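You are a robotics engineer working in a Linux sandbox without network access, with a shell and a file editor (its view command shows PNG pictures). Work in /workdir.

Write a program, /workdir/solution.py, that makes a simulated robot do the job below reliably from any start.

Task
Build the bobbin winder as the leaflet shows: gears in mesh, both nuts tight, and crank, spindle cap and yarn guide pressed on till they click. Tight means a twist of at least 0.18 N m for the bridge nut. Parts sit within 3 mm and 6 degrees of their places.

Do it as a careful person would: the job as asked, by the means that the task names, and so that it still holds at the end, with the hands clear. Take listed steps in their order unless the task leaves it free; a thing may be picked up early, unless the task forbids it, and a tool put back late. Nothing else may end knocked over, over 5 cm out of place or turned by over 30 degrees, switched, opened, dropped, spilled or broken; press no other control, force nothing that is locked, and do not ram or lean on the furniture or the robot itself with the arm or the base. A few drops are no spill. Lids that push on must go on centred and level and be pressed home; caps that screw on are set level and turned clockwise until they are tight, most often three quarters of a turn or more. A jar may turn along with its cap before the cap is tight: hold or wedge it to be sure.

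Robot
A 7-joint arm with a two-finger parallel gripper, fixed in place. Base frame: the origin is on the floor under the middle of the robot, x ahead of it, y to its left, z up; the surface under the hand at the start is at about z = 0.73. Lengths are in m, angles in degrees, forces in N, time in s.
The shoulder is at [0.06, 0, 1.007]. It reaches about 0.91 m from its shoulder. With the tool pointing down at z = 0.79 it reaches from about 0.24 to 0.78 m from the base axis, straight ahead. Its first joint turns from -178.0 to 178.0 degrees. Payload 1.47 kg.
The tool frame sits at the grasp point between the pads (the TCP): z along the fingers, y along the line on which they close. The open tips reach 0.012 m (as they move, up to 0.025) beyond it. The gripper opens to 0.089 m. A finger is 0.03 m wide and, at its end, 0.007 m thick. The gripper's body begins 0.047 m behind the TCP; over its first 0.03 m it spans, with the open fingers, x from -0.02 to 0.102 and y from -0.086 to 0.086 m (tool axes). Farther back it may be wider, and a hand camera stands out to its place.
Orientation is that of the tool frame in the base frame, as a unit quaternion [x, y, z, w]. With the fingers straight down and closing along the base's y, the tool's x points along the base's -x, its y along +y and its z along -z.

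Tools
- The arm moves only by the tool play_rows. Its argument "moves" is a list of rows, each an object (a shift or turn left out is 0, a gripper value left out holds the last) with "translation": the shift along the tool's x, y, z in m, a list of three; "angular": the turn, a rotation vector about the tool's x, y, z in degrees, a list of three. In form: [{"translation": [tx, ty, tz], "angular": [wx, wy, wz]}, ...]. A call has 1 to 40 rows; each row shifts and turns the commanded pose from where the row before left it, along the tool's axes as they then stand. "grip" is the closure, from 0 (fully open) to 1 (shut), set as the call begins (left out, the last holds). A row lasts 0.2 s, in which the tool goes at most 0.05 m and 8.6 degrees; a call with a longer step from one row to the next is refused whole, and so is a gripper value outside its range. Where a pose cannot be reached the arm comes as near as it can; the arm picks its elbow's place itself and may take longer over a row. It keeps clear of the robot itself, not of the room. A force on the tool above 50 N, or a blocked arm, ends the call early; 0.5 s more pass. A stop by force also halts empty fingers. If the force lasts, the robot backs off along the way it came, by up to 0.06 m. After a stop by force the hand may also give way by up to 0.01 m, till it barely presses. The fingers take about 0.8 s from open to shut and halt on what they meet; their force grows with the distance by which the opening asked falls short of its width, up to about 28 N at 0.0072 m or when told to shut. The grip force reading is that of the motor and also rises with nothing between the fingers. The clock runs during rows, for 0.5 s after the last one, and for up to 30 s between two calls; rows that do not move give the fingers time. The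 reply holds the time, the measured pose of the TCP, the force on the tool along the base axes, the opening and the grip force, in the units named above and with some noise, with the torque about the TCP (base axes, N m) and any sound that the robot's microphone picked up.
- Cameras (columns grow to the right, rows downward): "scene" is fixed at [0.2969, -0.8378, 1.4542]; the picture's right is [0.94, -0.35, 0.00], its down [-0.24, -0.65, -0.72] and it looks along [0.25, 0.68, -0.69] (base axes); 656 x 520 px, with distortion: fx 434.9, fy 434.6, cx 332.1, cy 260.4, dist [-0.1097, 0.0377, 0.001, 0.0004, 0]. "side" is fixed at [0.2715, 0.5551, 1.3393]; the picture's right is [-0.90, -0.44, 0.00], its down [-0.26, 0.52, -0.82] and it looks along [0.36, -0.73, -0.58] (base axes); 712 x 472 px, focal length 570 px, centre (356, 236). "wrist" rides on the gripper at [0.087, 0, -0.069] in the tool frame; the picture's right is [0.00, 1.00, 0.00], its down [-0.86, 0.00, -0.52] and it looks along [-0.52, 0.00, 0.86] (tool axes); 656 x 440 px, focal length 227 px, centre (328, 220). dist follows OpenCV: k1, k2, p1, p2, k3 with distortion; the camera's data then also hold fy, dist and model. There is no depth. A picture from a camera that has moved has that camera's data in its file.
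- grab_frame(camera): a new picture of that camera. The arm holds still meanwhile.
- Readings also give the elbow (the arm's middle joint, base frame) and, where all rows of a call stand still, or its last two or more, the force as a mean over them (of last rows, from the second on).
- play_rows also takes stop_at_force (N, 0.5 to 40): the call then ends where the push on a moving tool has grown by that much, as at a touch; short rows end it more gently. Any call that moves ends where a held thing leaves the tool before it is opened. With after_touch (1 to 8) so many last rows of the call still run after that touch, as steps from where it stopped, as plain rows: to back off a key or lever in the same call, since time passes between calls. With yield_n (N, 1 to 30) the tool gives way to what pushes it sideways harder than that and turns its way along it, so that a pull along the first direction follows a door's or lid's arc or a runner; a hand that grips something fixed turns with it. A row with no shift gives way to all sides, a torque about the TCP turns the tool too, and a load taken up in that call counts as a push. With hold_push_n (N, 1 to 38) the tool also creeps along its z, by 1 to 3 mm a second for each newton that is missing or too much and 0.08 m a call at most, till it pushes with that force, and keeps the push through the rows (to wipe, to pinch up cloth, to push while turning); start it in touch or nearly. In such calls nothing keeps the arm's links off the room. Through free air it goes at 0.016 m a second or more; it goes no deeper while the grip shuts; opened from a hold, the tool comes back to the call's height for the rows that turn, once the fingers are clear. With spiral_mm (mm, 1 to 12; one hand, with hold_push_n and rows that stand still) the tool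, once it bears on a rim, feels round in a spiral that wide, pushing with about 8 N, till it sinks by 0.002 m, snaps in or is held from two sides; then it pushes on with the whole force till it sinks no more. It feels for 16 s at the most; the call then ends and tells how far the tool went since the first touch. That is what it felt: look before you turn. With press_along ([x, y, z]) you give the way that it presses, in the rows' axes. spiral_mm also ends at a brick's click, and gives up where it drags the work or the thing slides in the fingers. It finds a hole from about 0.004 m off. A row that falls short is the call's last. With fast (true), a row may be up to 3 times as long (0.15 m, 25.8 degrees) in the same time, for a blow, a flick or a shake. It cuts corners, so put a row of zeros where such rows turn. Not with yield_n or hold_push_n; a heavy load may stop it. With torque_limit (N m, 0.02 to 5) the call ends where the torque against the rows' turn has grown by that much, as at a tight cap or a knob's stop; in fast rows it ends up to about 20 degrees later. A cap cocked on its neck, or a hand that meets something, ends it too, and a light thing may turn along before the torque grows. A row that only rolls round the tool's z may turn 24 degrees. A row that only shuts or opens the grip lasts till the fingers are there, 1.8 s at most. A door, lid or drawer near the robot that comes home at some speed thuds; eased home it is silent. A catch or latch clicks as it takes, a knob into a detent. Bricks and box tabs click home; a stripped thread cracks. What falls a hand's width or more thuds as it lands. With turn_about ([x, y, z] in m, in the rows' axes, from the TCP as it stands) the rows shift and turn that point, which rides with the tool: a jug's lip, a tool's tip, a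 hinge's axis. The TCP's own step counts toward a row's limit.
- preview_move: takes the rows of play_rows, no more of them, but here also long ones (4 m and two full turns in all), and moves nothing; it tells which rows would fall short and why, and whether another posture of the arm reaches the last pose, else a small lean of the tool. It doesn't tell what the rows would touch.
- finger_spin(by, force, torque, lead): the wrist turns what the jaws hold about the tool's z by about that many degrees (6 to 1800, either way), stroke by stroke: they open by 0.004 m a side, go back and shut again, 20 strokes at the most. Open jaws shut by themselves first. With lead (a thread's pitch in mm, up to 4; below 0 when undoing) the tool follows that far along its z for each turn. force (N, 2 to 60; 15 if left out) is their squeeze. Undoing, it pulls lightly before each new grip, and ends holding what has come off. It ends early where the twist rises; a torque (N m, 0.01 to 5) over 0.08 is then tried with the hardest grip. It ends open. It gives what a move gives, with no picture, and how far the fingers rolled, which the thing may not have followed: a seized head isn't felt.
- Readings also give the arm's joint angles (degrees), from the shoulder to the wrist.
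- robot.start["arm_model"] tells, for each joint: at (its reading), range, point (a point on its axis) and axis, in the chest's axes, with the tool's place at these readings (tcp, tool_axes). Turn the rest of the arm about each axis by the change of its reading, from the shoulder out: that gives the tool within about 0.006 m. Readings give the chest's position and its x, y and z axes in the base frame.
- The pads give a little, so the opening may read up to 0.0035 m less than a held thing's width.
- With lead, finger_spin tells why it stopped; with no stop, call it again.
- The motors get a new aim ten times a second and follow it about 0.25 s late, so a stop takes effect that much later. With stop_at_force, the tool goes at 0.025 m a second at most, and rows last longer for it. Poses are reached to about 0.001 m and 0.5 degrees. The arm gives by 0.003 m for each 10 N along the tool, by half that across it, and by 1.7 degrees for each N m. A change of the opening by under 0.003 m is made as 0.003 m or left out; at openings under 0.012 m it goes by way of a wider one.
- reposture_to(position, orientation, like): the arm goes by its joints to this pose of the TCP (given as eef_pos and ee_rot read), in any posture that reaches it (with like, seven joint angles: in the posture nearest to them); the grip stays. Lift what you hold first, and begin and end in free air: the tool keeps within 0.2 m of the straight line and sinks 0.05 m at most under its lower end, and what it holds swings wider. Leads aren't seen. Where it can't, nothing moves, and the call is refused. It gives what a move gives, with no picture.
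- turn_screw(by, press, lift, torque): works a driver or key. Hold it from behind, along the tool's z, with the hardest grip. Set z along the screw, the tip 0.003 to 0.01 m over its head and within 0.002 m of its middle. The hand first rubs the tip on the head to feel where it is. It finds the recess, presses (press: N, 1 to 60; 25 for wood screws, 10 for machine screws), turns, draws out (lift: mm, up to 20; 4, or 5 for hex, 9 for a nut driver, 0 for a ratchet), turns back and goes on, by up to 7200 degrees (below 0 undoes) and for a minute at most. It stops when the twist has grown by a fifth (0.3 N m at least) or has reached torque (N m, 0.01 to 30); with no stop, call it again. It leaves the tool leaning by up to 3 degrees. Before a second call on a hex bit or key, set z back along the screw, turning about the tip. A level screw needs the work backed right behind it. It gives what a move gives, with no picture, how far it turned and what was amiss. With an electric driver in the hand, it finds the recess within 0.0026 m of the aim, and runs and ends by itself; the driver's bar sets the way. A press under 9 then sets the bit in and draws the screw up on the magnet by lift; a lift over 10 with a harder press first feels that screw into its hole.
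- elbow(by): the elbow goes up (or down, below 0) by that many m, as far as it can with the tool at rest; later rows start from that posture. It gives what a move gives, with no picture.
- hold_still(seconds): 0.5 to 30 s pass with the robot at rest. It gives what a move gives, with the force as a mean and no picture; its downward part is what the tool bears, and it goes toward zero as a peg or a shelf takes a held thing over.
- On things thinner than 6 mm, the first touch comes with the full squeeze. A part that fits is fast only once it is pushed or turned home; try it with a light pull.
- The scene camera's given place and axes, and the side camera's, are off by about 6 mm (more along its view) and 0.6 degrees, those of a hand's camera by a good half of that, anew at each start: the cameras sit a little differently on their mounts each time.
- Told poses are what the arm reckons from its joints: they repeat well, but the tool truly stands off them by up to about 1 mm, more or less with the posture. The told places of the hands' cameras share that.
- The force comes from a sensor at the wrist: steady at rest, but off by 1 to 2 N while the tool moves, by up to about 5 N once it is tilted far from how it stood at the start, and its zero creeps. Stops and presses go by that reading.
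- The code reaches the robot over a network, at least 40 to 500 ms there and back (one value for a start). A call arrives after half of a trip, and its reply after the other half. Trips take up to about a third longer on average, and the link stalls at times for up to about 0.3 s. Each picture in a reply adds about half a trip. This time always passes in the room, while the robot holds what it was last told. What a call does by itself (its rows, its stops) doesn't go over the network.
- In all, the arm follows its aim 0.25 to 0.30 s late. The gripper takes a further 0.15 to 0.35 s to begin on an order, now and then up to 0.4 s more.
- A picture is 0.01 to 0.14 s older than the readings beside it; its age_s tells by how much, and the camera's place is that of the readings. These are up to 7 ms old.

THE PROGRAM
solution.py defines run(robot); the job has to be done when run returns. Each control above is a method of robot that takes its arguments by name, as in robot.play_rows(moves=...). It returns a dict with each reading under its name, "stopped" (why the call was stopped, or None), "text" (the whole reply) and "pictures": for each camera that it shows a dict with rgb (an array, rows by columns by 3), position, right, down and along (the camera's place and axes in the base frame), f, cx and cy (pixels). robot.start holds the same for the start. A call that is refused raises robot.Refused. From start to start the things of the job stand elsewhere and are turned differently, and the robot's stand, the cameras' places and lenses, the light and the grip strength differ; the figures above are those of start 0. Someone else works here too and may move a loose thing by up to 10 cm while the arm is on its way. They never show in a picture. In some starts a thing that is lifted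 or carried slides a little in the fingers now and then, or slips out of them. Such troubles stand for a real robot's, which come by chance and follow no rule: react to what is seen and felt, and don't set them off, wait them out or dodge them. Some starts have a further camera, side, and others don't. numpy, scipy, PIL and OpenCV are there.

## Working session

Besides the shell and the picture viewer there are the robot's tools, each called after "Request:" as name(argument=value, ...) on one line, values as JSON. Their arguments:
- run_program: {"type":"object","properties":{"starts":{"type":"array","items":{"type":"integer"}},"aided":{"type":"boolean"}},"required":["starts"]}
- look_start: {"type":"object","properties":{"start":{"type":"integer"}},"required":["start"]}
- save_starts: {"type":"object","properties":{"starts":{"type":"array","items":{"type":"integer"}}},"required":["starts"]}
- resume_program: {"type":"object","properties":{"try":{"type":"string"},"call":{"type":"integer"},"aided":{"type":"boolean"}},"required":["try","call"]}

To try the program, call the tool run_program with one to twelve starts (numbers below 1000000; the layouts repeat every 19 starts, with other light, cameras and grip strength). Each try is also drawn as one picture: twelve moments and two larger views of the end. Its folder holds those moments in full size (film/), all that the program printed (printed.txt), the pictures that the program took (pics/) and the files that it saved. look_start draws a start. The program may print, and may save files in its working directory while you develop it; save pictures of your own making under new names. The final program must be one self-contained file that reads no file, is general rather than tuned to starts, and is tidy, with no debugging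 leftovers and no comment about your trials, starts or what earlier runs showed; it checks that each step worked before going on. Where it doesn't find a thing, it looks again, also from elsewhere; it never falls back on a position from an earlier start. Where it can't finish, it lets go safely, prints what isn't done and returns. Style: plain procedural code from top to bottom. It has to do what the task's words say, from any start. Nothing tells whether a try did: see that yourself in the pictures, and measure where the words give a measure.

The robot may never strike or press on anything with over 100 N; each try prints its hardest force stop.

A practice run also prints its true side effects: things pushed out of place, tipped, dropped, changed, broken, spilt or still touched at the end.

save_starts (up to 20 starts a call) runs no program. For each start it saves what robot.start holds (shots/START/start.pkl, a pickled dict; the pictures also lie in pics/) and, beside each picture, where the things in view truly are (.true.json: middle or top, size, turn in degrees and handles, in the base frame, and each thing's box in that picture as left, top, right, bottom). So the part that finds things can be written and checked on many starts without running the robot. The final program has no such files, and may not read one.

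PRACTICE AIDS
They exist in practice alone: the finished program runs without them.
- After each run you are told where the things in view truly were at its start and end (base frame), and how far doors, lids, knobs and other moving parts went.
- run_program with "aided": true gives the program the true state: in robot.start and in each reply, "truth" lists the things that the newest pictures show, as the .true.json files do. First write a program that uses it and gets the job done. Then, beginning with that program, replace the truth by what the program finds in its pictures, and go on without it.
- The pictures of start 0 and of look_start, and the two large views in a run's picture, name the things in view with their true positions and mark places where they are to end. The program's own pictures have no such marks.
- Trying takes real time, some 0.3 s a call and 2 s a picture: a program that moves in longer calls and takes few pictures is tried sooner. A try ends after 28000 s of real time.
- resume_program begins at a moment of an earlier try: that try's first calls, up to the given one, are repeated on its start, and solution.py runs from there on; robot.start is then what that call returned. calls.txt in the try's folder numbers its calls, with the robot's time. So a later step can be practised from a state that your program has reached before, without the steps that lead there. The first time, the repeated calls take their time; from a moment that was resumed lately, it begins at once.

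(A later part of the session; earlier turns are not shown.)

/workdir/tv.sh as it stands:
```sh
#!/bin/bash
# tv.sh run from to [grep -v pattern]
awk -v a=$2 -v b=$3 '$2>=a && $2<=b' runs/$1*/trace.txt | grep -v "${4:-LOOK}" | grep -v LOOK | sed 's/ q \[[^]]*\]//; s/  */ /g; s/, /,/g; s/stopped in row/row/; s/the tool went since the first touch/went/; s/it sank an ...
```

Request:
run_program(starts=[63,75], aided=true)

```text
start 63: the program ran to its end; ended at 248 s after 161 calls; force stops 0; side effects: bw guide is still touched; picture: runs/029_start63/film.png
truly, at the start (base frame, m): spindle gear middle [0.472, 0.347, 0.8], turned -23.0 degrees; double gear middle [0.707, 0.549, 0.748], turned -97.0 degrees; large gear middle [0.424, 0.154, 0.768], turned -79.0 degrees; spacer middle [0.562, 0.455, 0.749], turned -145.0 degrees; spacer middle [0.632, 0.401, 0.749], turned -156.0 degrees; bridge middle [0.69, 0.091, 0.735], turned -72.0 degrees; drive collar middle [0.629, -0.343, 0.736], turned -95.0 degrees; wooden bobbin middle [0.561, -0.135, 0.763], turned 37.0 degrees; tension disc middle [0.549, -0.275, 0.734], turned -83.0 degrees; tension weight middle [0.625, -0.141, 0.739], turned -59.0 degrees; bridge nut middle [0.699, -0.357, 0.736], turned 75.0 degrees; bridge nut middle [0.394, -0.166, 0.736], turned -174.0 degrees; crank middle [0.466, -0.136, 0.741], turned 89.0 degrees; spindle cap middle [0.663, -0.279, 0.739], turned -135.0 degrees; yarn guide middle [0.742, -0.117, 0.738], turned -19.0 degrees; locking pin middle [0.496, 0.603, 0.758], turned -90.0 degrees
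truly, at the end (base frame, m): spindle gear middle [0.472, 0.347, 0.8], turned -23.0 degrees; double gear middle [0.707, 0.549, 0.748], turned -97.0 degrees; large gear middle [0.424, 0.154, 0.768], turned -79.0 degrees; spacer middle [0.562, 0.455, 0.749], turned -145.0 degrees; spacer middle [0.632, 0.401, 0.749], turned -156.0 degrees; bridge middle [0.69, 0.091, 0.735], turned -72.0 degrees; drive collar middle [0.629, -0.343, 0.736], turned -95.0 degrees; wooden bobbin middle [0.561, -0.135, 0.763], turned 37.0 degrees; tension disc middle [0.549, -0.275, 0.734], turned -83.0 degrees; tension weight middle [0.625, -0.141, 0.739], turned -59.0 degrees; bridge nut middle [0.699, -0.357, 0.736], turned 75.0 degrees; bridge nut middle [0.394, -0.166, 0.736], turned -174.0 degrees; crank middle [0.466, -0.136, 0.741], turned 89.0 degrees; spindle cap middle [0.663, -0.279, 0.739], turned -135.0 degrees; yarn guide middle [0.591, -0.021, 0.801], turned -48.0 degrees; winder base middle [0.563, 0.11, 0.766], turned -90.0 degrees
truly, parts that move: light switch rocker turns from -7 (shut) to 7 (open) degrees: 7 at the start, 7 to 7 on the way, 7 at the end
hand az -60 tilt -43 held err [-0.5  0.2  0.9] tilt 0 base err [-0.1 -0.1 -0.3] tilt 0
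(0, 0) [0.3, 0.4, -7.9] err [0.1 0.4 0.4] tilt 0
(0.8, 0) [0.5, 0.1, -5.8] [0.5, 0.0, -7.7] err [-0.9  0.   0.8] tilt 1
(-0.8, 0) [-0.6, 0.3, -8.5] err [-0.6  0.3  1.1] tilt 0
(0, 0.8) [0.0, 0.5, -8.1] err [-0.8  0.3  0.6] tilt 0
(0, -0.8) [-0.1, 0.1, -8.0] err [-0.1 -0.2  1.2] tilt 0
(1.6, 0) [2.3, -0.3, 1.5] [2.2, -0.3, 1.5] err [-0.8 -0.2  0.9] tilt 1
(-1.6, 0) [-0.5, 0.6, 0.3] [-0.9, 0.0, -5.5] err [-0.7 -0.4  1. ] tilt 0
(0, 1.6) [0.3, 1.3, 0.6] [-0.3, 0.8, -8.1] err [-0.1  0.2  1. ] tilt 1
(0, -1.6) [0.4, -1.2, 1.2] [0.3, -1.1, 1.4] err [-0.3  0.3  0.6] tilt 1
(2.6, 0) [3.2, 0.0, 1.4] [3.1, 0.2, 1.6] err [-0.1  0.   0.8] tilt 1
(-2.6, 0) [-2.3, 0.4, 1.4] [-2.1, 0.2, 1.3] err [-0.9  0.1  0.5] tilt 1
(0, 2.6) [-0.3, 2.7, 1.4] [-0.1, 2.4, 1.3] err [-0.4  0.2  1.4] tilt 1
(0, -2.6) [0.1, -2.8, 1.1] [0.1, -2.8, 1.1] err [-0.   0.2  0.8] tilt 1
(0, 0) [0.2, -0.5, 1.4] [0.5, -0.8, 1.4] err [0.3 0.4 1.2] tilt 1

start 75: the program ran to its end; ended at 323 s after 199 calls; force stops 0; side effects: bw guide is still touched; picture: runs/029_start75/film.png
truly, at the start (base frame, m): spindle gear middle [0.529, 0.341, 0.8], turned -65.0 degrees; double gear middle [0.285, 0.246, 0.748], turned -25.0 degrees; large gear middle [0.684, 0.411, 0.769], turned 31.0 degrees; spacer middle [0.388, 0.236, 0.749], turned -99.0 degrees; spacer middle [0.647, 0.301, 0.749], turned 2.0 degrees; bridge middle [0.689, 0.129, 0.735], turned -104.0 degrees; drive collar middle [0.827, -0.21, 0.736], turned -109.0 degrees; wooden bobbin middle [0.607, -0.349, 0.763], turned 59.0 degrees; tension disc middle [0.679, -0.261, 0.734], turned 6.0 degrees; tension weight middle [0.612, -0.257, 0.739], turned -24.0 degrees; bridge nut middle [0.527, -0.29, 0.736], turned 177.0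 degrees; bridge nut middle [0.586, -0.193, 0.736], turned -126.0 degrees; crank middle [0.505, -0.385, 0.741], turned 10.0 degrees; spindle cap middle [0.398, -0.178, 0.739], turned -13.0 degrees; yarn guide middle [0.509, -0.169, 0.738], turned -116.0 degrees
truly, at the end (base frame, m): spindle gear middle [0.529, 0.341, 0.8], turned -65.0 degrees; double gear middle [0.285, 0.246, 0.748], turned -25.0 degrees; large gear middle [0.684, 0.411, 0.769], turned 31.0 degrees; spacer middle [0.388, 0.236, 0.749], turned -99.0 degrees; spacer middle [0.647, 0.301, 0.749], turned 2.0 degrees; bridge middle [0.689, 0.129, 0.735], turned -104.0 degrees; drive collar middle [0.827, -0.21, 0.736], turned -109.0 degrees; wooden bobbin middle [0.607, -0.349, 0.763], turned 59.0 degrees; tension disc middle [0.679, -0.261, 0.734], turned 6.0 degrees; tension weight middle [0.612, -0.257, 0.739], turned -24.0 degrees; bridge nut middle [0.527, -0.29, 0.736], turned 177.0 degrees; bridge nut middle [0.586, -0.193, 0.736], turned -126.0 degrees; crank middle [0.505, -0.385, 0.741], turned 10.0 degrees; spindle cap middle [0.398, -0.178, 0.739], turned -13.0 degrees; yarn guide middle [0.591, -0.07, 0.795], turned 152.0 degrees; winder base middle [0.563, 0.06, 0.766], turned -90.0 degrees
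[93] Beginning again: something is no longer where it was.
hand az 74 tilt 54 held err [ 0.5 -0.3 -3. ] tilt 1 base err [-0.1 -0.1 -0.3] tilt 0
(0, 0) [0.3, -0.1, -7.9] err [ 0.6 -0.2 -2.9] tilt 0
(0.8, 0) [0.4, -0.3, -8.4] err [ 0.5 -0.3 -2.2] tilt 1
(-0.8, 0) [-0.3, -0.1, -7.5] err [-0.3 -1.  -2.4] tilt 0
(0, 0.8) [0.2, 0.0, -8.0] err [ 0.3 -0.5 -2.3] tilt 0
(0, -0.8) [-0.2, -0.5, -8.0] err [ 0.1 -0.8 -3.4] tilt 0
(1.6, 0) [0.9, 0.3, -3.3] [0.9, -0.9, -4.3] err [-0.2 -0.4 -3.1] tilt 0
(-1.6, 0) [-0.7, -0.3, -7.5] err [-0.1 -0.5 -2.3] tilt 1
(0, 1.6) [0.5, 2.3, -2.2] [0.2, 1.8, -2.5] err [ 0.2 -0.  -3. ] tilt 0
(0, -1.6) [0.0, -0.6, -4.1] [-0.4, -0.7, -7.6] err [-0.5 -1.  -2.8] tilt 0
(2.6, 0) [2.6, 0.1, -2.3] [2.8, -0.1, -2.4] err [-0.1 -0.8 -3. ] tilt 0
(-2.6, 0) [-2.5, -0.3, -2.3] [-2.6, 0.0, -2.2] err [ 0.5 -0.9 -2.4] tilt 0
(0, 2.6) [-0.1, 2.5, -2.2] [-0.3, 2.5, -2.5] err [-0.1 -0.7 -2.6] tilt 1
(0, -2.6) [0.5, -2.7, -2.3] [0.2, -3.3, -2.6] err [ 0.6 -0.9 -2.4] tilt 1
(0, 0) [0.0, -0.3, -7.7] err [-0.4 -0.1 -2.7] tilt 0
```

```bash
cd /workdir; for r in "74 1400 1840" "71 1445 2130" "64 2055 2230"; do set -- $r; echo "--- $1"; ./tv.sh 028_start$1 $2 $3 "\. play\|\. repo\|IS_THERE\|FEEL\|TAKE_ST\|FOLLOW\|GET_CL\|RATING\|LET_GO\|REFUS\|SEARCH" | sed 's/array//g; s/spindle //; s/tension //;s/Beginning again: //' | cut -c1-140; done
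```

```text
--- 74
 883 1401.2 THREAD_ON 
 885 1404.2 DROP cap [ 36. -197. 199.]
 888 1407.7 PRINT the cap slipped out of the fingers.
 932 1458.2 FOUND cap ('0.66',False,([162.,-52.,11.]),90) TRUE [(([162.,-51.,11.]),90)]
 941 1485.4 PRINT the cap had to be pushed clear.
 985 1537.0 FOUND cap ('0.67',False,([118.,-61.,9.]),0) TRUE [(([118.,-59.,11.]),90)]
 985 1537.0 CHOOSE_PART -> (([ 0.6812,-0.0517,0.739 ]),'az 0 tilt 0',0.036,False) (3s)
 997 1559.7 THREAD_ON 
1010 1590.6 IS_SEATED -> cap False err [ -96. -249.3 140.3] tilt 90 (0s)
1024 1608.4 IS_SEATED -> cap False err [ -77. -279.3 140.3] tilt 90 (0s)
1024 1608.4 PRINT the cap isn't at its place.
1066 1659.5 FOUND cap ('0.63',False,([ 81.,241.,11.]),90) TRUE [(([ 77.,239.,11.]),90)]
1073 1682.8 PRINT the cap had to be pushed clear.
1117 1735.5 FOUND cap ('0.65',False,([ 54.,279.,9.]),0) TRUE [(([ 52.,279.,11.]),90)]
1117 1735.5 CHOOSE_PART -> (([0.617 ,0.2883,0.739 ]),'az 29 tilt 0',0.036,False) (4s)
1128 1756.1 THREAD_ON 
1141 1784.4 IS_SEATED -> cap True err [-11. 4.7 0.3] tilt 89 (0s)
1141 1784.4 PRESS_HOME 
1146 1789.2 IS_SEATED -> cap True err [-11. 4.7 0.3] tilt 89 (0s)
1158 1810.3 PRINT the cap hasn't clicked.
1161 1814.7 PRESS_HOME 
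1165 1818.5 IS_SEATED -> cap False err [-170. 86.7 140.3] tilt 90 (0s)
1179 1836.2 IS_SEATED -> cap False err [-170. 86.7 140.3] tilt 90 (0s)
1179 1836.2 PRINT the cap isn't at its place.
--- 71
 686 1446.7 DROP cap [ -80. -116. 207.]
 689 1451.5 PRINT the cap slipped out of the fingers.
 720 1500.2 MOVE_WINDER [ 0.9 -1.3 0. ]
 732 1522.1 FOUND cap ('0.68',False,([-64.,-53.,11.]),90) TRUE [(([-63.,-53.,11.]),90)]
 732 1522.1 CHOOSE_PART -> (([0.4529,0.1678,0.7345]),'az 119 tilt 14',0.046,([0.3878,0.31 ])) (15s)
 744 1556.5 SET_DOWN 
 749 1571.6 PRINT the cap can't be reached.
 793 1652.4 FOUND cap ('0.70',False,([-63.,-54.,9.]),0) TRUE [(([-63.,-53.,11.]),90)]
 793 1652.4 CHOOSE_PART -> (([0.4995,0.1557,0.739 ]),'az 0 tilt 44',0.036,([ 0.5064,-0.07 ])) (26s)
 804 1691.0 SET_DOWN 
 813 1712.7 CHOOSE_PART -> (([ 0.5064,-0.0701,0.739 ]),'az -15 tilt 0',0.036,False) (3s)
 826 1738.1 THREAD_ON 
 838 1767.4 IS_SEATED -> cap False err [-149.2 1.3 140.3] tilt 90 (0s)
 852 1792.0 IS_SEATED -> cap False err [-149.2 1.3 140.3] tilt 90 (0s)
 852 1792.0 PRINT the cap isn't at its place.
 894 1864.3 FOUND cap ('0.68',False,([149.,-41.,11.]),90) TRUE [(([149.,-41.,11.]),90)]
 901 1889.9 PRINT the cap had to be pushed clear.
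 945 1967.5 FOUND cap ('0.68',False,([117.,-13.,9.]),0) TRUE [(([118.,-11.,11.]),90)]
 945 1967.5 CHOOSE_PART -> (([0.6798,0.1951,0.739 ]),'az 60 tilt 0',0.036,False) (3s)
 956 1994.5 THREAD_ON 
 968 2028.5 IS_SEATED -> cap False err [-40.2 -18.7 132.3] tilt 0 (0s)
 982 2053.4 MOVE_WINDER [-0.6 0.7 0. ]
 982 2053.4 IS_SEATED -> cap False err [-40.7 -18. 132.3] tilt 0 (0s)
 982 2053.4 PRINT the cap isn't at its place.
1023 2122.7 FOUND cap ('0.74',True,([ 41.,-22.,11.]),174) TRUE [(([ 41.,-22.,19.]),0)]
1023 2122.7 PRINT the cap can't be reached.
--- 64
1251 2057.0 DROP weight [ -7. -231. 114.]
1254 2060.8 PRINT the weight slipped out of the fingers.
1286 2096.9 MOVE_WINDER [ 3.7 -0.2 0. ]
1298 2113.2 FOUND weight ('0.66',False,([ -3.,-227.,9.]),0) TRUE [(([ -4.,-227.,9.]),0)]
1298 2113.2 CHOOSE_PART -> (([ 0.5613,-0.1669,0.739 ]),'az -14 tilt 0',0.038,False) (2s)
1307 2131.6 THREAD_ON 
1320 2156.9 IS_SEATED -> weight False err [-27. 9.9 36. ] tilt 90 (0s)
1334 2175.4 MOVE_WINDER [-2.2 0.4 0. ]
1334 2175.4 IS_SEATED -> weight False err [-28.6 10.1 36. ] tilt 90 (0s)
1334 2175.4 PRINT the weight isn't at its place.
1363 2211.6 MOVE_WINDER [1.6 0.5 0. ]
1375 2227.6 FOUND weight ('0.59',True,([ 0.,-140.,20.]),96) TRUE [(([ -1.,-141.,22.]),90)]
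1375 2227.6 PRINT the weight can't be reached.
```

```bash
cd /workdir && ls && wc -l src/*.py && cat build.sh
```

```text
__pycache__
build.sh
cal.pkl
dbg.py
dev.py
ed.py
exp.py
exp_drop.py
exp_guide.py
exp_survey.py
g_base.pkl
g_base.py
g_parts.py
geo.py
kin.py
lab.py
lib0.py
lib1.py
mover.py
pics
prog.py
rs.sh
runs
shots
solution.py
src
src_019
src_024
src_027
start0
t.py
t10.py
t11.py
t12.py
t13.py
t14.py
t15.py
t16.py
t17.py
t2.py
t3.py
t4.py
t5.py
t6.py
t7.py
t8.py
t9.py
tv.sh
v
vis.py
  325 src/1_shapes.py
  159 src/2_vision.py
  296 src/3_search.py
  250 src/4_motion.py
  331 src/5_plan.py
  529 src/6_job.py
 1890 total
#!/bin/bash
cd /workdir
cat src/*.py > prog.py
if [ "$1" = dbg ]; then cat prog.py dbg.py $2 > solution.py; else cp prog.py solution.py; fi
python -m py_compile solution.py && wc -l solution.py
```

```bash
cd /workdir && cat src/6_job.py
```

```text
# ------------------------------------------------- keeping track of things

WANTED = ["base", "leaflet"] + [step["name"] for step in STEPS]


def loose_parts():
    return [thing for thing in NOW["things"] if not thing["fitted"] and thing is not NOW["held"]]


def views_from(poses):
    views = []
    for pose in poses:
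        try:
            travel(pose, WIDEST)
            views.append(look())
        except Setback as setback:
            print(f"One view is left out: {setback}.")
    return views


def views_of_table(offset):
    """Pictures from two arcs round the shoulder."""
    centre = shift(*NOW["shoulder"][:2], TABLE + 0.25)
    return views_from([centre @ turn("z", bearing + offset) @ hand_pose([radius, 0, 0], 0, 30)
                       for radius, bearings in ((0.38, (48, 16, -16, -48)),
                                                (0.63, (-50, -25, 0, 25, 50)))
                       for bearing in bearings])


def views_of_place(point, height):
    """Pictures of one place from three sides."""
    centre = shift(*point[:2], TABLE + height) @ turn("z", bearing_of(point))
    poses = [centre @ turn("z", azimuth) @ hand_pose([-back, 0, 0], 0, tilt)
             for azimuth, back, tilt in ((-90, 0.02, 0), (0, 0.03, 0), (0, 0.1, 30), (90, 0.02, 0))]
    return views_from([pose for pose in poses if posture_for(pose) is not None])


def move_winder(pose):
    """Give the base plate a new pose, and take along what is fitted to it."""
    change = pose @ inv(NOW["base"]["pose"])
    for thing in NOW["things"]:
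        if thing is NOW["base"] or "step" in thing:
            thing["pose"] = change @ thing["pose"]


def find_base(views):
    """Find the base plate, and learn from its edges how the camera sits on its mount."""
    known, NOW["things"] = NOW["things"], []
    base = search("base", views)
    NOW["things"] = known
    if base is None:
        raise Setback("the base plate isn't in sight")
    if NOW["base"] is None:
        NOW["base"] = dict(base, fitted=True)
        known.append(NOW["base"])
        fit(NOW["base"], views, (5, 5, 0, 0, 0, 3), (9, 7, 5, 4, 3, 2, 1.5, 1.5),
            mount_play=MOUNT_PLAY)
        views += views_of_place(middle_of(base), 0.19)
        fit(NOW["base"], views, (3, 3, 0, 0, 0, 1), (4, 3, 2, 1.5, 1.5, 1.5), mount_play=MOUNT_PLAY)
    else:
        turned = base["pose"][:3, 1] @ NOW["base"]["pose"][:3, 1] < 0
        move_winder(base["pose"] @ turn("z", 180 * turned))
        follow_base(views_of_place(middle_of(base), 0.24))


def follow_base(views):
    """Keep track of the base plate, which may get pushed; tell whether the pictures show it."""
    base = NOW["base"]
    before = base["pose"]
    settle(base, views, (3, 3, 0, 0, 0, 1))
    seen, shown = base["pose"], rating(base, views) > 0.27
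    base["pose"] = before
    if shown and norm(placed(seen - before, base["rim"]), axis=1).max() > (1 + 2 / len(views)) * MM:
        move_winder(seen)
    return shown


def is_there(thing, views):
    """Fit a loose thing anew, and tell whether the pictures bear it out."""
    before = thing["pose"]
    settle(thing, views)
    if rating(thing, views) > 0.38:
        return True
    thing["pose"] = before
    return thing["trusted"]


def check_loose_parts(views, parts):
    """Forget those of the parts that the pictures should show and don't."""
    for thing in parts:
        shown = [view for view in best_views(thing, views) if share_in_sight(thing, view) > 0.7]
        before = thing["pose"]
        if shown and not is_there(thing, shown):
            lose(thing)
        elif norm(thing["pose"][:3, 3] - before[:3, 3]) < 3 * MM:
            thing["pose"] = before


def missing():
    names = [thing["name"] for thing in NOW["things"]]
    return [name for name in KIT for _ in range(WANTED.count(name) - names.count(name))]


def find_part(name, views):
    """Search for a part: round where it was lost, all over the table, and on other things."""
    if name not in NOW["lost"]:
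        usual = KIT[name]["rests"][:2 if name == "crank" else 1]
        return search(name, views, rests=usual) or search(name, views)
    area = NOW["lost"][name][:2] + np.array([[-0.15], [0.15]])
    found = [search(name, views, area)]
    if not found[0] or found[0]["rating"] < 0.6:
        found += [search(name, views), search(name, views, area, askew=True)]
    return max(filter(None, found), key=lambda thing: thing["rating"] - 0.05 * thing["awkward"],
               default=None)


def take_stock():
    """Look the table over, and find whatever isn't known or is no longer where it was."""
    views = views_of_table((0, 9, -9)[NOW["surveys"] % 3])
    NOW["surveys"] += 1
    if not views:
        raise Setback("the table can't be looked over")
    if NOW["base"] is None:
        map_table(views)
    if NOW["base"] is None or not follow_base(best_views(NOW["base"], views)):
        find_base(views)
    check_loose_parts(views, loose_parts())
    for place in NOW["lost"].values():
        views += views_of_place(place, 0.21)
    for name in missing():
        thing = find_part(name, views)
        if thing:
            # A part that turns up where it was missed merely looks odd from some sides.
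            thing["trusted"] = norm(middle_of(thing) - NOW["lost"].pop(name, UP)) < 4 * MM
            NOW["things"].append(thing)
        if thing and name == "leaflet":
            thing["fitted"] = True
            close_off(thing)
    map_clutter(views)
    NOW["in doubt"] = False


# ------------------------------------------------------ taking and putting

def gap_between(a, b):
    return cKDTree(placed(a["pose"], a["hull"])).query(placed(b["pose"], b["hull"]))[0].min()


def first_grasp(parts, step):
    for planner, thing in product((grasp_to_fit, grasp_to_move), parts):
        gather_obstacles(thing)
        grasp = planner(thing, step)
        if grasp:
            return thing, grasp
    return None


def push_clear(thing):
    """Push a part out of a place where it can't be gripped."""
    gather_obstacles(thing)
    way = way_to_push(thing)
    if way is None:
        raise Setback(f"the {thing['name']} can't be reached")
    travel(shift(z=HOVER) @ way[0], 0)
    reach(shift(z=0.04) @ way[0])
    if feel_way(way[0], step=4 * MM) < 3 * MM:
        feel_way(way[1])
        reach(shift(*0.005 * unit((way[0] - way[1])[:3, 3])) @ NOW["hand"])
    raise Setback(f"the {thing['name']} had to be pushed clear")


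def choose_part(step):
    """A loose part for a step, or one that is in its way, and the grasp to take it with."""
    if NOW["in doubt"] or not any(thing["name"] == step["name"] for thing in loose_parts()):
        take_stock()
    parts = [thing for thing in loose_parts() if thing["name"] == step["name"]]
    if not parts:
        raise Setback(f"the {step['name']} isn't in sight")
    parts = [thing for thing in parts if thing["awkward"]] or parts
    parts.sort(key=lambda thing: norm(middle_of(thing) - place_of(step)[:3, 3]))
    if choice := first_grasp(parts, step):
        return choice
    # What looks like clutter close by may be a mere shadow, and the fingers go in by feel.
    for thing in parts:
        gaps = cKDTree(placed(thing["pose"], thing["hull"])).query(NOW["clutter"])[0]
        NOW["clutter"], thing["awkward"] = NOW["clutter"][gaps > 0.035], True
    if choice := first_grasp(parts, step):
        return choice
    for thing, other in product(parts, loose_parts()):
        if other["name"] != thing["name"] and gap_between(thing, other) < 0.03:
            gather_obstacles(other)
            for grasp in ways_to_move(other, other["rests"][0]):
                return other, grasp
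    try:
        push_clear(parts[0])
    finally:
        lose(parts[0])


def lift_clear(least):
    """Lift the held part straight up, at least so far, and till it is off any pin."""
    thing = NOW["held"]
    gather_obstacles()
    outline = cKDTree(placed(thing["pose"], thing["hull"])[:, :2])
    near = outline.query(NOW["obstacles"][:, :2], distance_upper_bound=0.01)[0] < 0.01
    rise = max(least, np.max(NOW["obstacles"][near, 2], initial=TABLE) + 0.015 - bottom_of(thing))
    if rise > 0 and feel_way(shift(z=rise) @ NOW["hand"], 15, 5 * MM) > 0.015 and NOW["stopped"]:
        raise Setback(f"the {thing['name']} doesn't come free")


def take(thing, grasp):
    """Close in on a part, looking twice on the way, grip it and lift it."""
    if not stands(thing["pose"]):
        thing["pose"] = grasp["twin"]
    hand = grasp["twin"] @ grasp["tool"]
    travel(hand @ shift(z=-HOVER), grasp["opening"])
    for _ in range(2):
        view = look()
        near = [other for other in loose_parts() if other is not thing
                and norm(middle_of(other) - middle_of(thing)) < 0.15 + other["size"]]
        if not is_there(thing, [view]):
            lose(thing)
        check_loose_parts([view], near)
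        if NOW["in doubt"]:
            raise Setback("something is no longer where it was")
        planned, hand = hand, turned_like(thing, grasp["twin"]) @ grasp["tool"]
        if norm((hand - planned)[:3, 3]) > 6 * MM:
            raise Setback(f"the {thing['name']} stands a little elsewhere")
        reach(hand @ shift(z=-0.035))
    if feel_way(hand, step=4 * MM) > 3 * MM:
        NOW["failed grasps"].append(hand)
        lose(thing)
        raise Setback(f"the fingers met something beside the {thing['name']}")
    set_opening(0)
    if abs(NOW["opening"] - grasp["width"]) > 3.5 * MM:
        NOW["failed grasps"].append(hand)
        NOW["in vain"].append((thing["name"], middle_of(thing)))
        lose(thing)
        raise Setback(f"the fingers didn't get hold of the {thing['name']}")
    centred = shift(y=-(inv(NOW["hand"]) @ hand)[1, 3])
    thing.update({"in hand": centred @ inv(NOW["hand"]) @ thing["pose"], "width": grasp["width"],
                  "on table": grasp.get("down", grasp["twin"]) @ grasp["tool"]})
    NOW["held"] = thing
    lift_clear(0.03)


def let_go():
    """Open the fingers a little and draw them back."""
    thing, hand = NOW["held"], NOW["hand"]
    NOW["held"] = None
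    set_opening(thing["width"] + RELEASE_ROOM)
    move(hand @ shift(z=-0.06), 0.012)
    return thing


def resting(thing, pose):
    """The pose nearest to this one in which a thing rests on the table."""
    ups = [rest[2, :3] for rest in thing["rests"]]
    if thing["period"] < 360:
        ups = [placed(turn("z", heading(pose[2]) - heading(up)), up) for up in ups]
    up = pose[:3, :3] @ max(ups, key=lambda up: up @ pose[2, :3])
    pose = turned_about(placed(pose, thing["middle"]), spin(np.cross(up, UP))) @ pose
    return shift(z=TABLE - placed(pose, thing["hull"])[:, 2].min()) @ pose


def set_down(hand):
    """Set the part down on the table, with the hand at about this pose."""
    thing = NOW["held"]
    pose = resting(thing, hand @ thing["in hand"])
    hand = pose @ inv(thing["in hand"])
    travel(shift(z=0.025) @ hand)
    if feel_way(shift(z=-7 * MM) @ hand, 3, 2 * MM) > 18 * MM:
        under = placed(thing["pose"], thing["hull"]) - 0.01 * UP
        NOW["clutter"] = np.vstack([NOW["clutter"], under])
        raise Setback(f"something lies where the {thing['name']} was to be set down")
    let_go()["pose"] = pose
    if thing["awkward"]:
        lose(thing)


def put_aside():
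    """Set the held part down on a free spot, or else where it was taken."""
    thing = NOW["held"]
    lift_clear(0)
    stance = resting(thing, thing["on table"] @ thing["in hand"])
    downs = [way_down(shift(*(spot - placed(stance, thing["middle"])) * [1, 1, 0]) @ stance,
                      inv(thing["in hand"]), thing["width"], 0.03, range(0, 360, 15))
             for spot in free_spots(thing)]
    set_down(next((down["hand"] for down in downs if down), thing["on table"]))
    lose(thing)


def get_clear():
    """After a setback: put down what is held, and take the hand away from the work."""
    for tries_left in range(4, 0, -1):
        try:
            play([STILL] * 4)
            if NOW["held"] and tries_left > 1:
                put_aside()
            elif NOW["held"]:
                feel_way(shift(z=TABLE - bottom_of(NOW["held"])) @ NOW["hand"], 3)
                lose(let_go())
            else:
                if NOW["grip"] == 1:
                    set_opening(NOW["opening"] + RELEASE_ROOM)
                reach(NOW["hand"] @ shift(z=-0.05))
            return
        except Exception as setback:
            print(f"While getting clear: {setback}.")


# ---------------------------------------------------------------- building

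ATTEMPTS = 12
TIGHT = 0.21  # N m, with a margin over the 0.18 that the bridge nuts need
DABS = [placed(turn("z", 360 * k / count), np.array([radius * MM, 0, 0]))
        for radius, count in ((0, 1), (1.7, 6), (3.2, 9)) for k in range(count)]


def rolling(angle, rate):
    """Rows that turn the hand about its own axis, clockwise as seen from behind it."""
    count = int(abs(angle) / rate) + 1
    return [dict(STILL, angular=[0, 0, float(angle / count)])] * count


def roll(angle, rate=20, nudge=np.zeros(3)):
    """Shift the hand by a nudge in the base's axes, and then roll it."""
    first = dict(STILL, translation=(nudge @ NOW["hand"][:3, :3]).tolist())
    play([first] + rolling(angle, rate) + [STILL])


def thread_on(step):
    """Bring the held part over its pin and lower it by feel till it rests."""
    thing = NOW["held"]
    gather_obstacles()
    way = way_in(step, inv(thing["in hand"]), thing["width"])
    if way is None:
        raise Setback(f"there is no room to bring the {thing['name']} in")
    over, hand = step["entry"] - step["rest"], way["hand"]
    travel(shift(z=over + 0.02) @ hand)
    view = look()
    if share_in_sight(NOW["base"], view) > 0.3 and rating(NOW["base"], [view]) < 0.2:
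        raise Setback("the base plate is no longer where it was")
    reach(shift(z=over + 5 * MM) @ hand)
    guide = thing["name"] == "yarn guide"
    for attempt in range(len(DABS) if guide else 8):
        # A part may have slid in the fingers, so it may touch a little early or late.
        feel_way(shift(z=-8 * MM) @ hand)
        height = NOW["hand"][2, 3] - hand[2, 3]
        if height < -7 * MM and not (NOW["stopped"] or step["falls"]):
            break
        if height < min(6.5 * MM, 0.6 * over):
            return
        if guide:
            # Rubbing would tip it in the fingers, so it dabs round the socket's hole instead.
            hand = shift(*DABS[attempt]) @ way["hand"]
        elif "gear" in thing["name"] and height < over - 8 * MM:
            # Turn till the teeth find their gaps, and ease back so that their flanks come free.
            side, angle = (-1) ** attempt, min(thing["period"], 24)
            rows = rolling(side * angle, 1.5) + rolling(-side * 2.4, 0.5) + [STILL] * 2
            play(rows, hold_push_n=4)
            hand = hand @ turn("z", side * (angle - 2.4))
            continue
        else:
            play([STILL] * 5, hold_push_n=8, spiral_mm=5, press_along=(-hand[2, :3]).tolist())
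            hand = shift(*(NOW["hand"] - hand)[:2, 3]) @ hand
        reach(shift(z=NOW["hand"][2, 3] - hand[2, 3] + 1.5 * MM) @ hand, 1)
    raise Setback(f"the {thing['name']} doesn't go home")


def is_seated(thing, views):
    seat = thing["pose"]
    settle(thing, views, (1.5, 1.5, 1.5, 0, 0, 2), 2 * MM)
    seen = rating(thing, views) > 0.3 and norm((thing["pose"] - seat)[:3, 3]) < 9 * MM
    thing["pose"] = turned_like(dict(thing, pose=seat), thing["pose"])
    return seen


def check_seat(thing):
    """Look whether a part that has been let go is at its place; if in doubt, from all sides."""
    view = look()
    if follow_base([view]) and is_seated(thing, [view]) or thing["trusted"]:
        return
    views = views_of_place(middle_of(thing), 0.24)
    NOW["in doubt"] = not follow_base(views)
    thing["trusted"] = is_seated(thing, best_views(thing, views))
    if thing["trusted"]:
        raise Setback(f"the {thing['name']} was hard to see")
    lose(thing)
    raise Setback(f"the {thing['name']} isn't at its place")


def hand_over(thing, height, width, yaws):
    """Bring the hand over a fitted part and look at it; tell the pose at which the fingertips,
    this far apart, stand at this height on the part."""
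    gather_obstacles(thing)
    way = way_down(thing["pose"] @ shift(z=height + fingertip(width)), POINTING_DOWN, width,
                   0.05, yaws)
    if way is None:
        raise Setback(f"there is no room for the hand at the {thing['name']}")
    before = thing["pose"]
    travel(shift(z=0.05) @ way["hand"], width + RELEASE_ROOM if width else 0)
    check_seat(thing)
    return shift(*(thing["pose"] - before)[:3, 3]) @ way["hand"]


def free_roll(hand, opening, step):
    """How far the hand can roll one way before it nears something or the end of its wrist."""
    angle = 0
    while (abs(NOW["joints"][6] + angle + step) < 120
           and hand_clearance(hand @ turn("z", angle + step), opening) > 3 * MM):
        angle += step
    return angle


def nut_stroke(hand, angle):
    """Grip the nut, turn it, open and roll back; tell the twist at the end of the turn."""
    width, free = GRIPS["nut"][0]["width"], NOW["hand"][:3, 3]
    set_opening(0)
    if abs(NOW["opening"] - width) > 3.5 * MM:
        raise Setback("the fingers didn't get hold of the nut")
    gripping, sink = NOW["hand"][:3, 3], (0.4 + angle / 360) * MM
    roll(angle, 12, -sink * UP)
    # The nut draws the hand toward its stud: the next stroke begins nearer to there.
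    drawn = (gripping + NOW["hand"][:3, 3]) / 2 - free
    twist = NOW["twist"]
    set_opening(width + RELEASE_ROOM)
    twist = NOW["twist"] - twist
    roll(-angle, 20, 0.6 * np.r_[drawn[:2], hand[2, 3] - free[2]] + sink * UP)
    return twist


def tighten(nut):
    """Run a nut down its thread, stroke by stroke, till the wrist feels that it is tight."""
    width = GRIPS["nut"][0]["width"]
    across = heading((inv(NOW["base"]["pose"]) @ nut["pose"])[:, 0])
    hand = hand_over(nut, 3.5 * MM - nut["step"]["loose"], width, np.arange(0, 360, 30) - across)
    reach(shift(z=0.02) @ hand)
    if feel_way(hand, step=4 * MM) > 3 * MM:
        raise Setback("the fingers met something beside the nut")
    gather_obstacles(nut)
    ahead, back = [free_roll(hand, width + PICK_ROOM, step) for step in (3, -3)]
    stroke, stiff = max(ahead - back, 20), 0
    roll(back)
    for _ in range(int(4000 / stroke)):
        stiff += nut_stroke(hand, min(stroke, 60) if stiff else stroke) > 0.06
        if stiff < 2:
            continue
        start = NOW["hand"]
        note(NOW["robot"].finger_spin(by=min(stroke, 60), force=28, torque=TIGHT, lead=1))
        NOW["grip"], tight = None, "torque asked" in (NOW["stopped"] or "")
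        play([STILL] * 2)
        if tight:
            move(shift(z=0.06) @ NOW["hand"], 0.012)
            return
        move(start, 0.004)
        stiff = 1
    raise Setback("the nut isn't tight")


def press_home(thing):
    """Press on a part with shut fingers, harder and harder, till it clicks."""
    hand = hand_over(thing, thing["step"]["press at"], 0, range(0, 360, 15))
    reach(shift(z=0.015) @ hand)
    feel_way(shift(z=-5 * MM) @ hand, 3)
    # Under a push the arm gives outward; leaning the push inward makes up for that.
    inward = unit((NOW["shoulder"] - hand[:3, 3]) * [1, 1, 0])
    along = unit((0.2 * inward - UP) @ hand[:3, :3]).tolist()
    for force in (12, 20, 27, 33, 38, 38):
        if not NOW["clicked"]:
            play([STILL] * 6, hold_push_n=force, press_along=along)
    reach(shift(z=0.05) @ hand, 3)
    if not NOW["clicked"]:
        raise Setback(f"the {thing['name']} hasn't clicked")


def put_in_place(step):
    """Fetch the part of a step, by way of the table if need be, and put it on its pin."""
    for _ in range(5):
        thing, grasp = choose_part(step)
        take(thing, grasp)
        if "down" not in grasp:
            break
        set_down(thing["on table"])
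    else:
        raise Setback(f"the {thing['name']} can't be taken the right way")
    NOW["clicked"] = False
    thread_on(step)
    let_go()
    seat = turned_like(dict(thing, pose=shift(z=step["loose"]) @ place_of(step)), thing["pose"])
    thing.update(pose=seat, fitted=True, trusted=False, step=step)
    check_seat(thing)
    return thing


def do_step(step):
    for _ in range(ATTEMPTS):
        try:
            if NOW["in doubt"]:
                take_stock()
            thing = next((thing for thing in NOW["things"] if thing.get("step") is step), None)
            thing = thing or put_in_place(step)
            if step["name"] == "nut":
                tighten(thing)
            elif step["press at"]:
                press_home(thing)
            thing["pose"] = shift(z=-step["loose"]) @ thing["pose"]
            return True
        except Exception as setback:
            print(f"Beginning again: {setback}.")
            get_clear()
    return False


def run(robot):
    NOW.update({"robot": robot, "things": [], "held": None, "base": None, "lost": {}, "surveys": 0,
                "in vain": [], "failed grasps": [], "in doubt": True, "clicked": False,
                "grip": None, "clutter": np.zeros((0, 3))})
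    learn_arm(robot.start)
    note(robot.start)
    learn_mount(robot.start["pictures"]["wrist"])
    left = list(STEPS)
    while left and do_step(left[0]):
        left.pop(0)
    get_clear()
    if left:
        print("Not done: " + ", ".join(step["name"] for step in left) + ".")
    else:
        print("The bobbin winder is built.")
```

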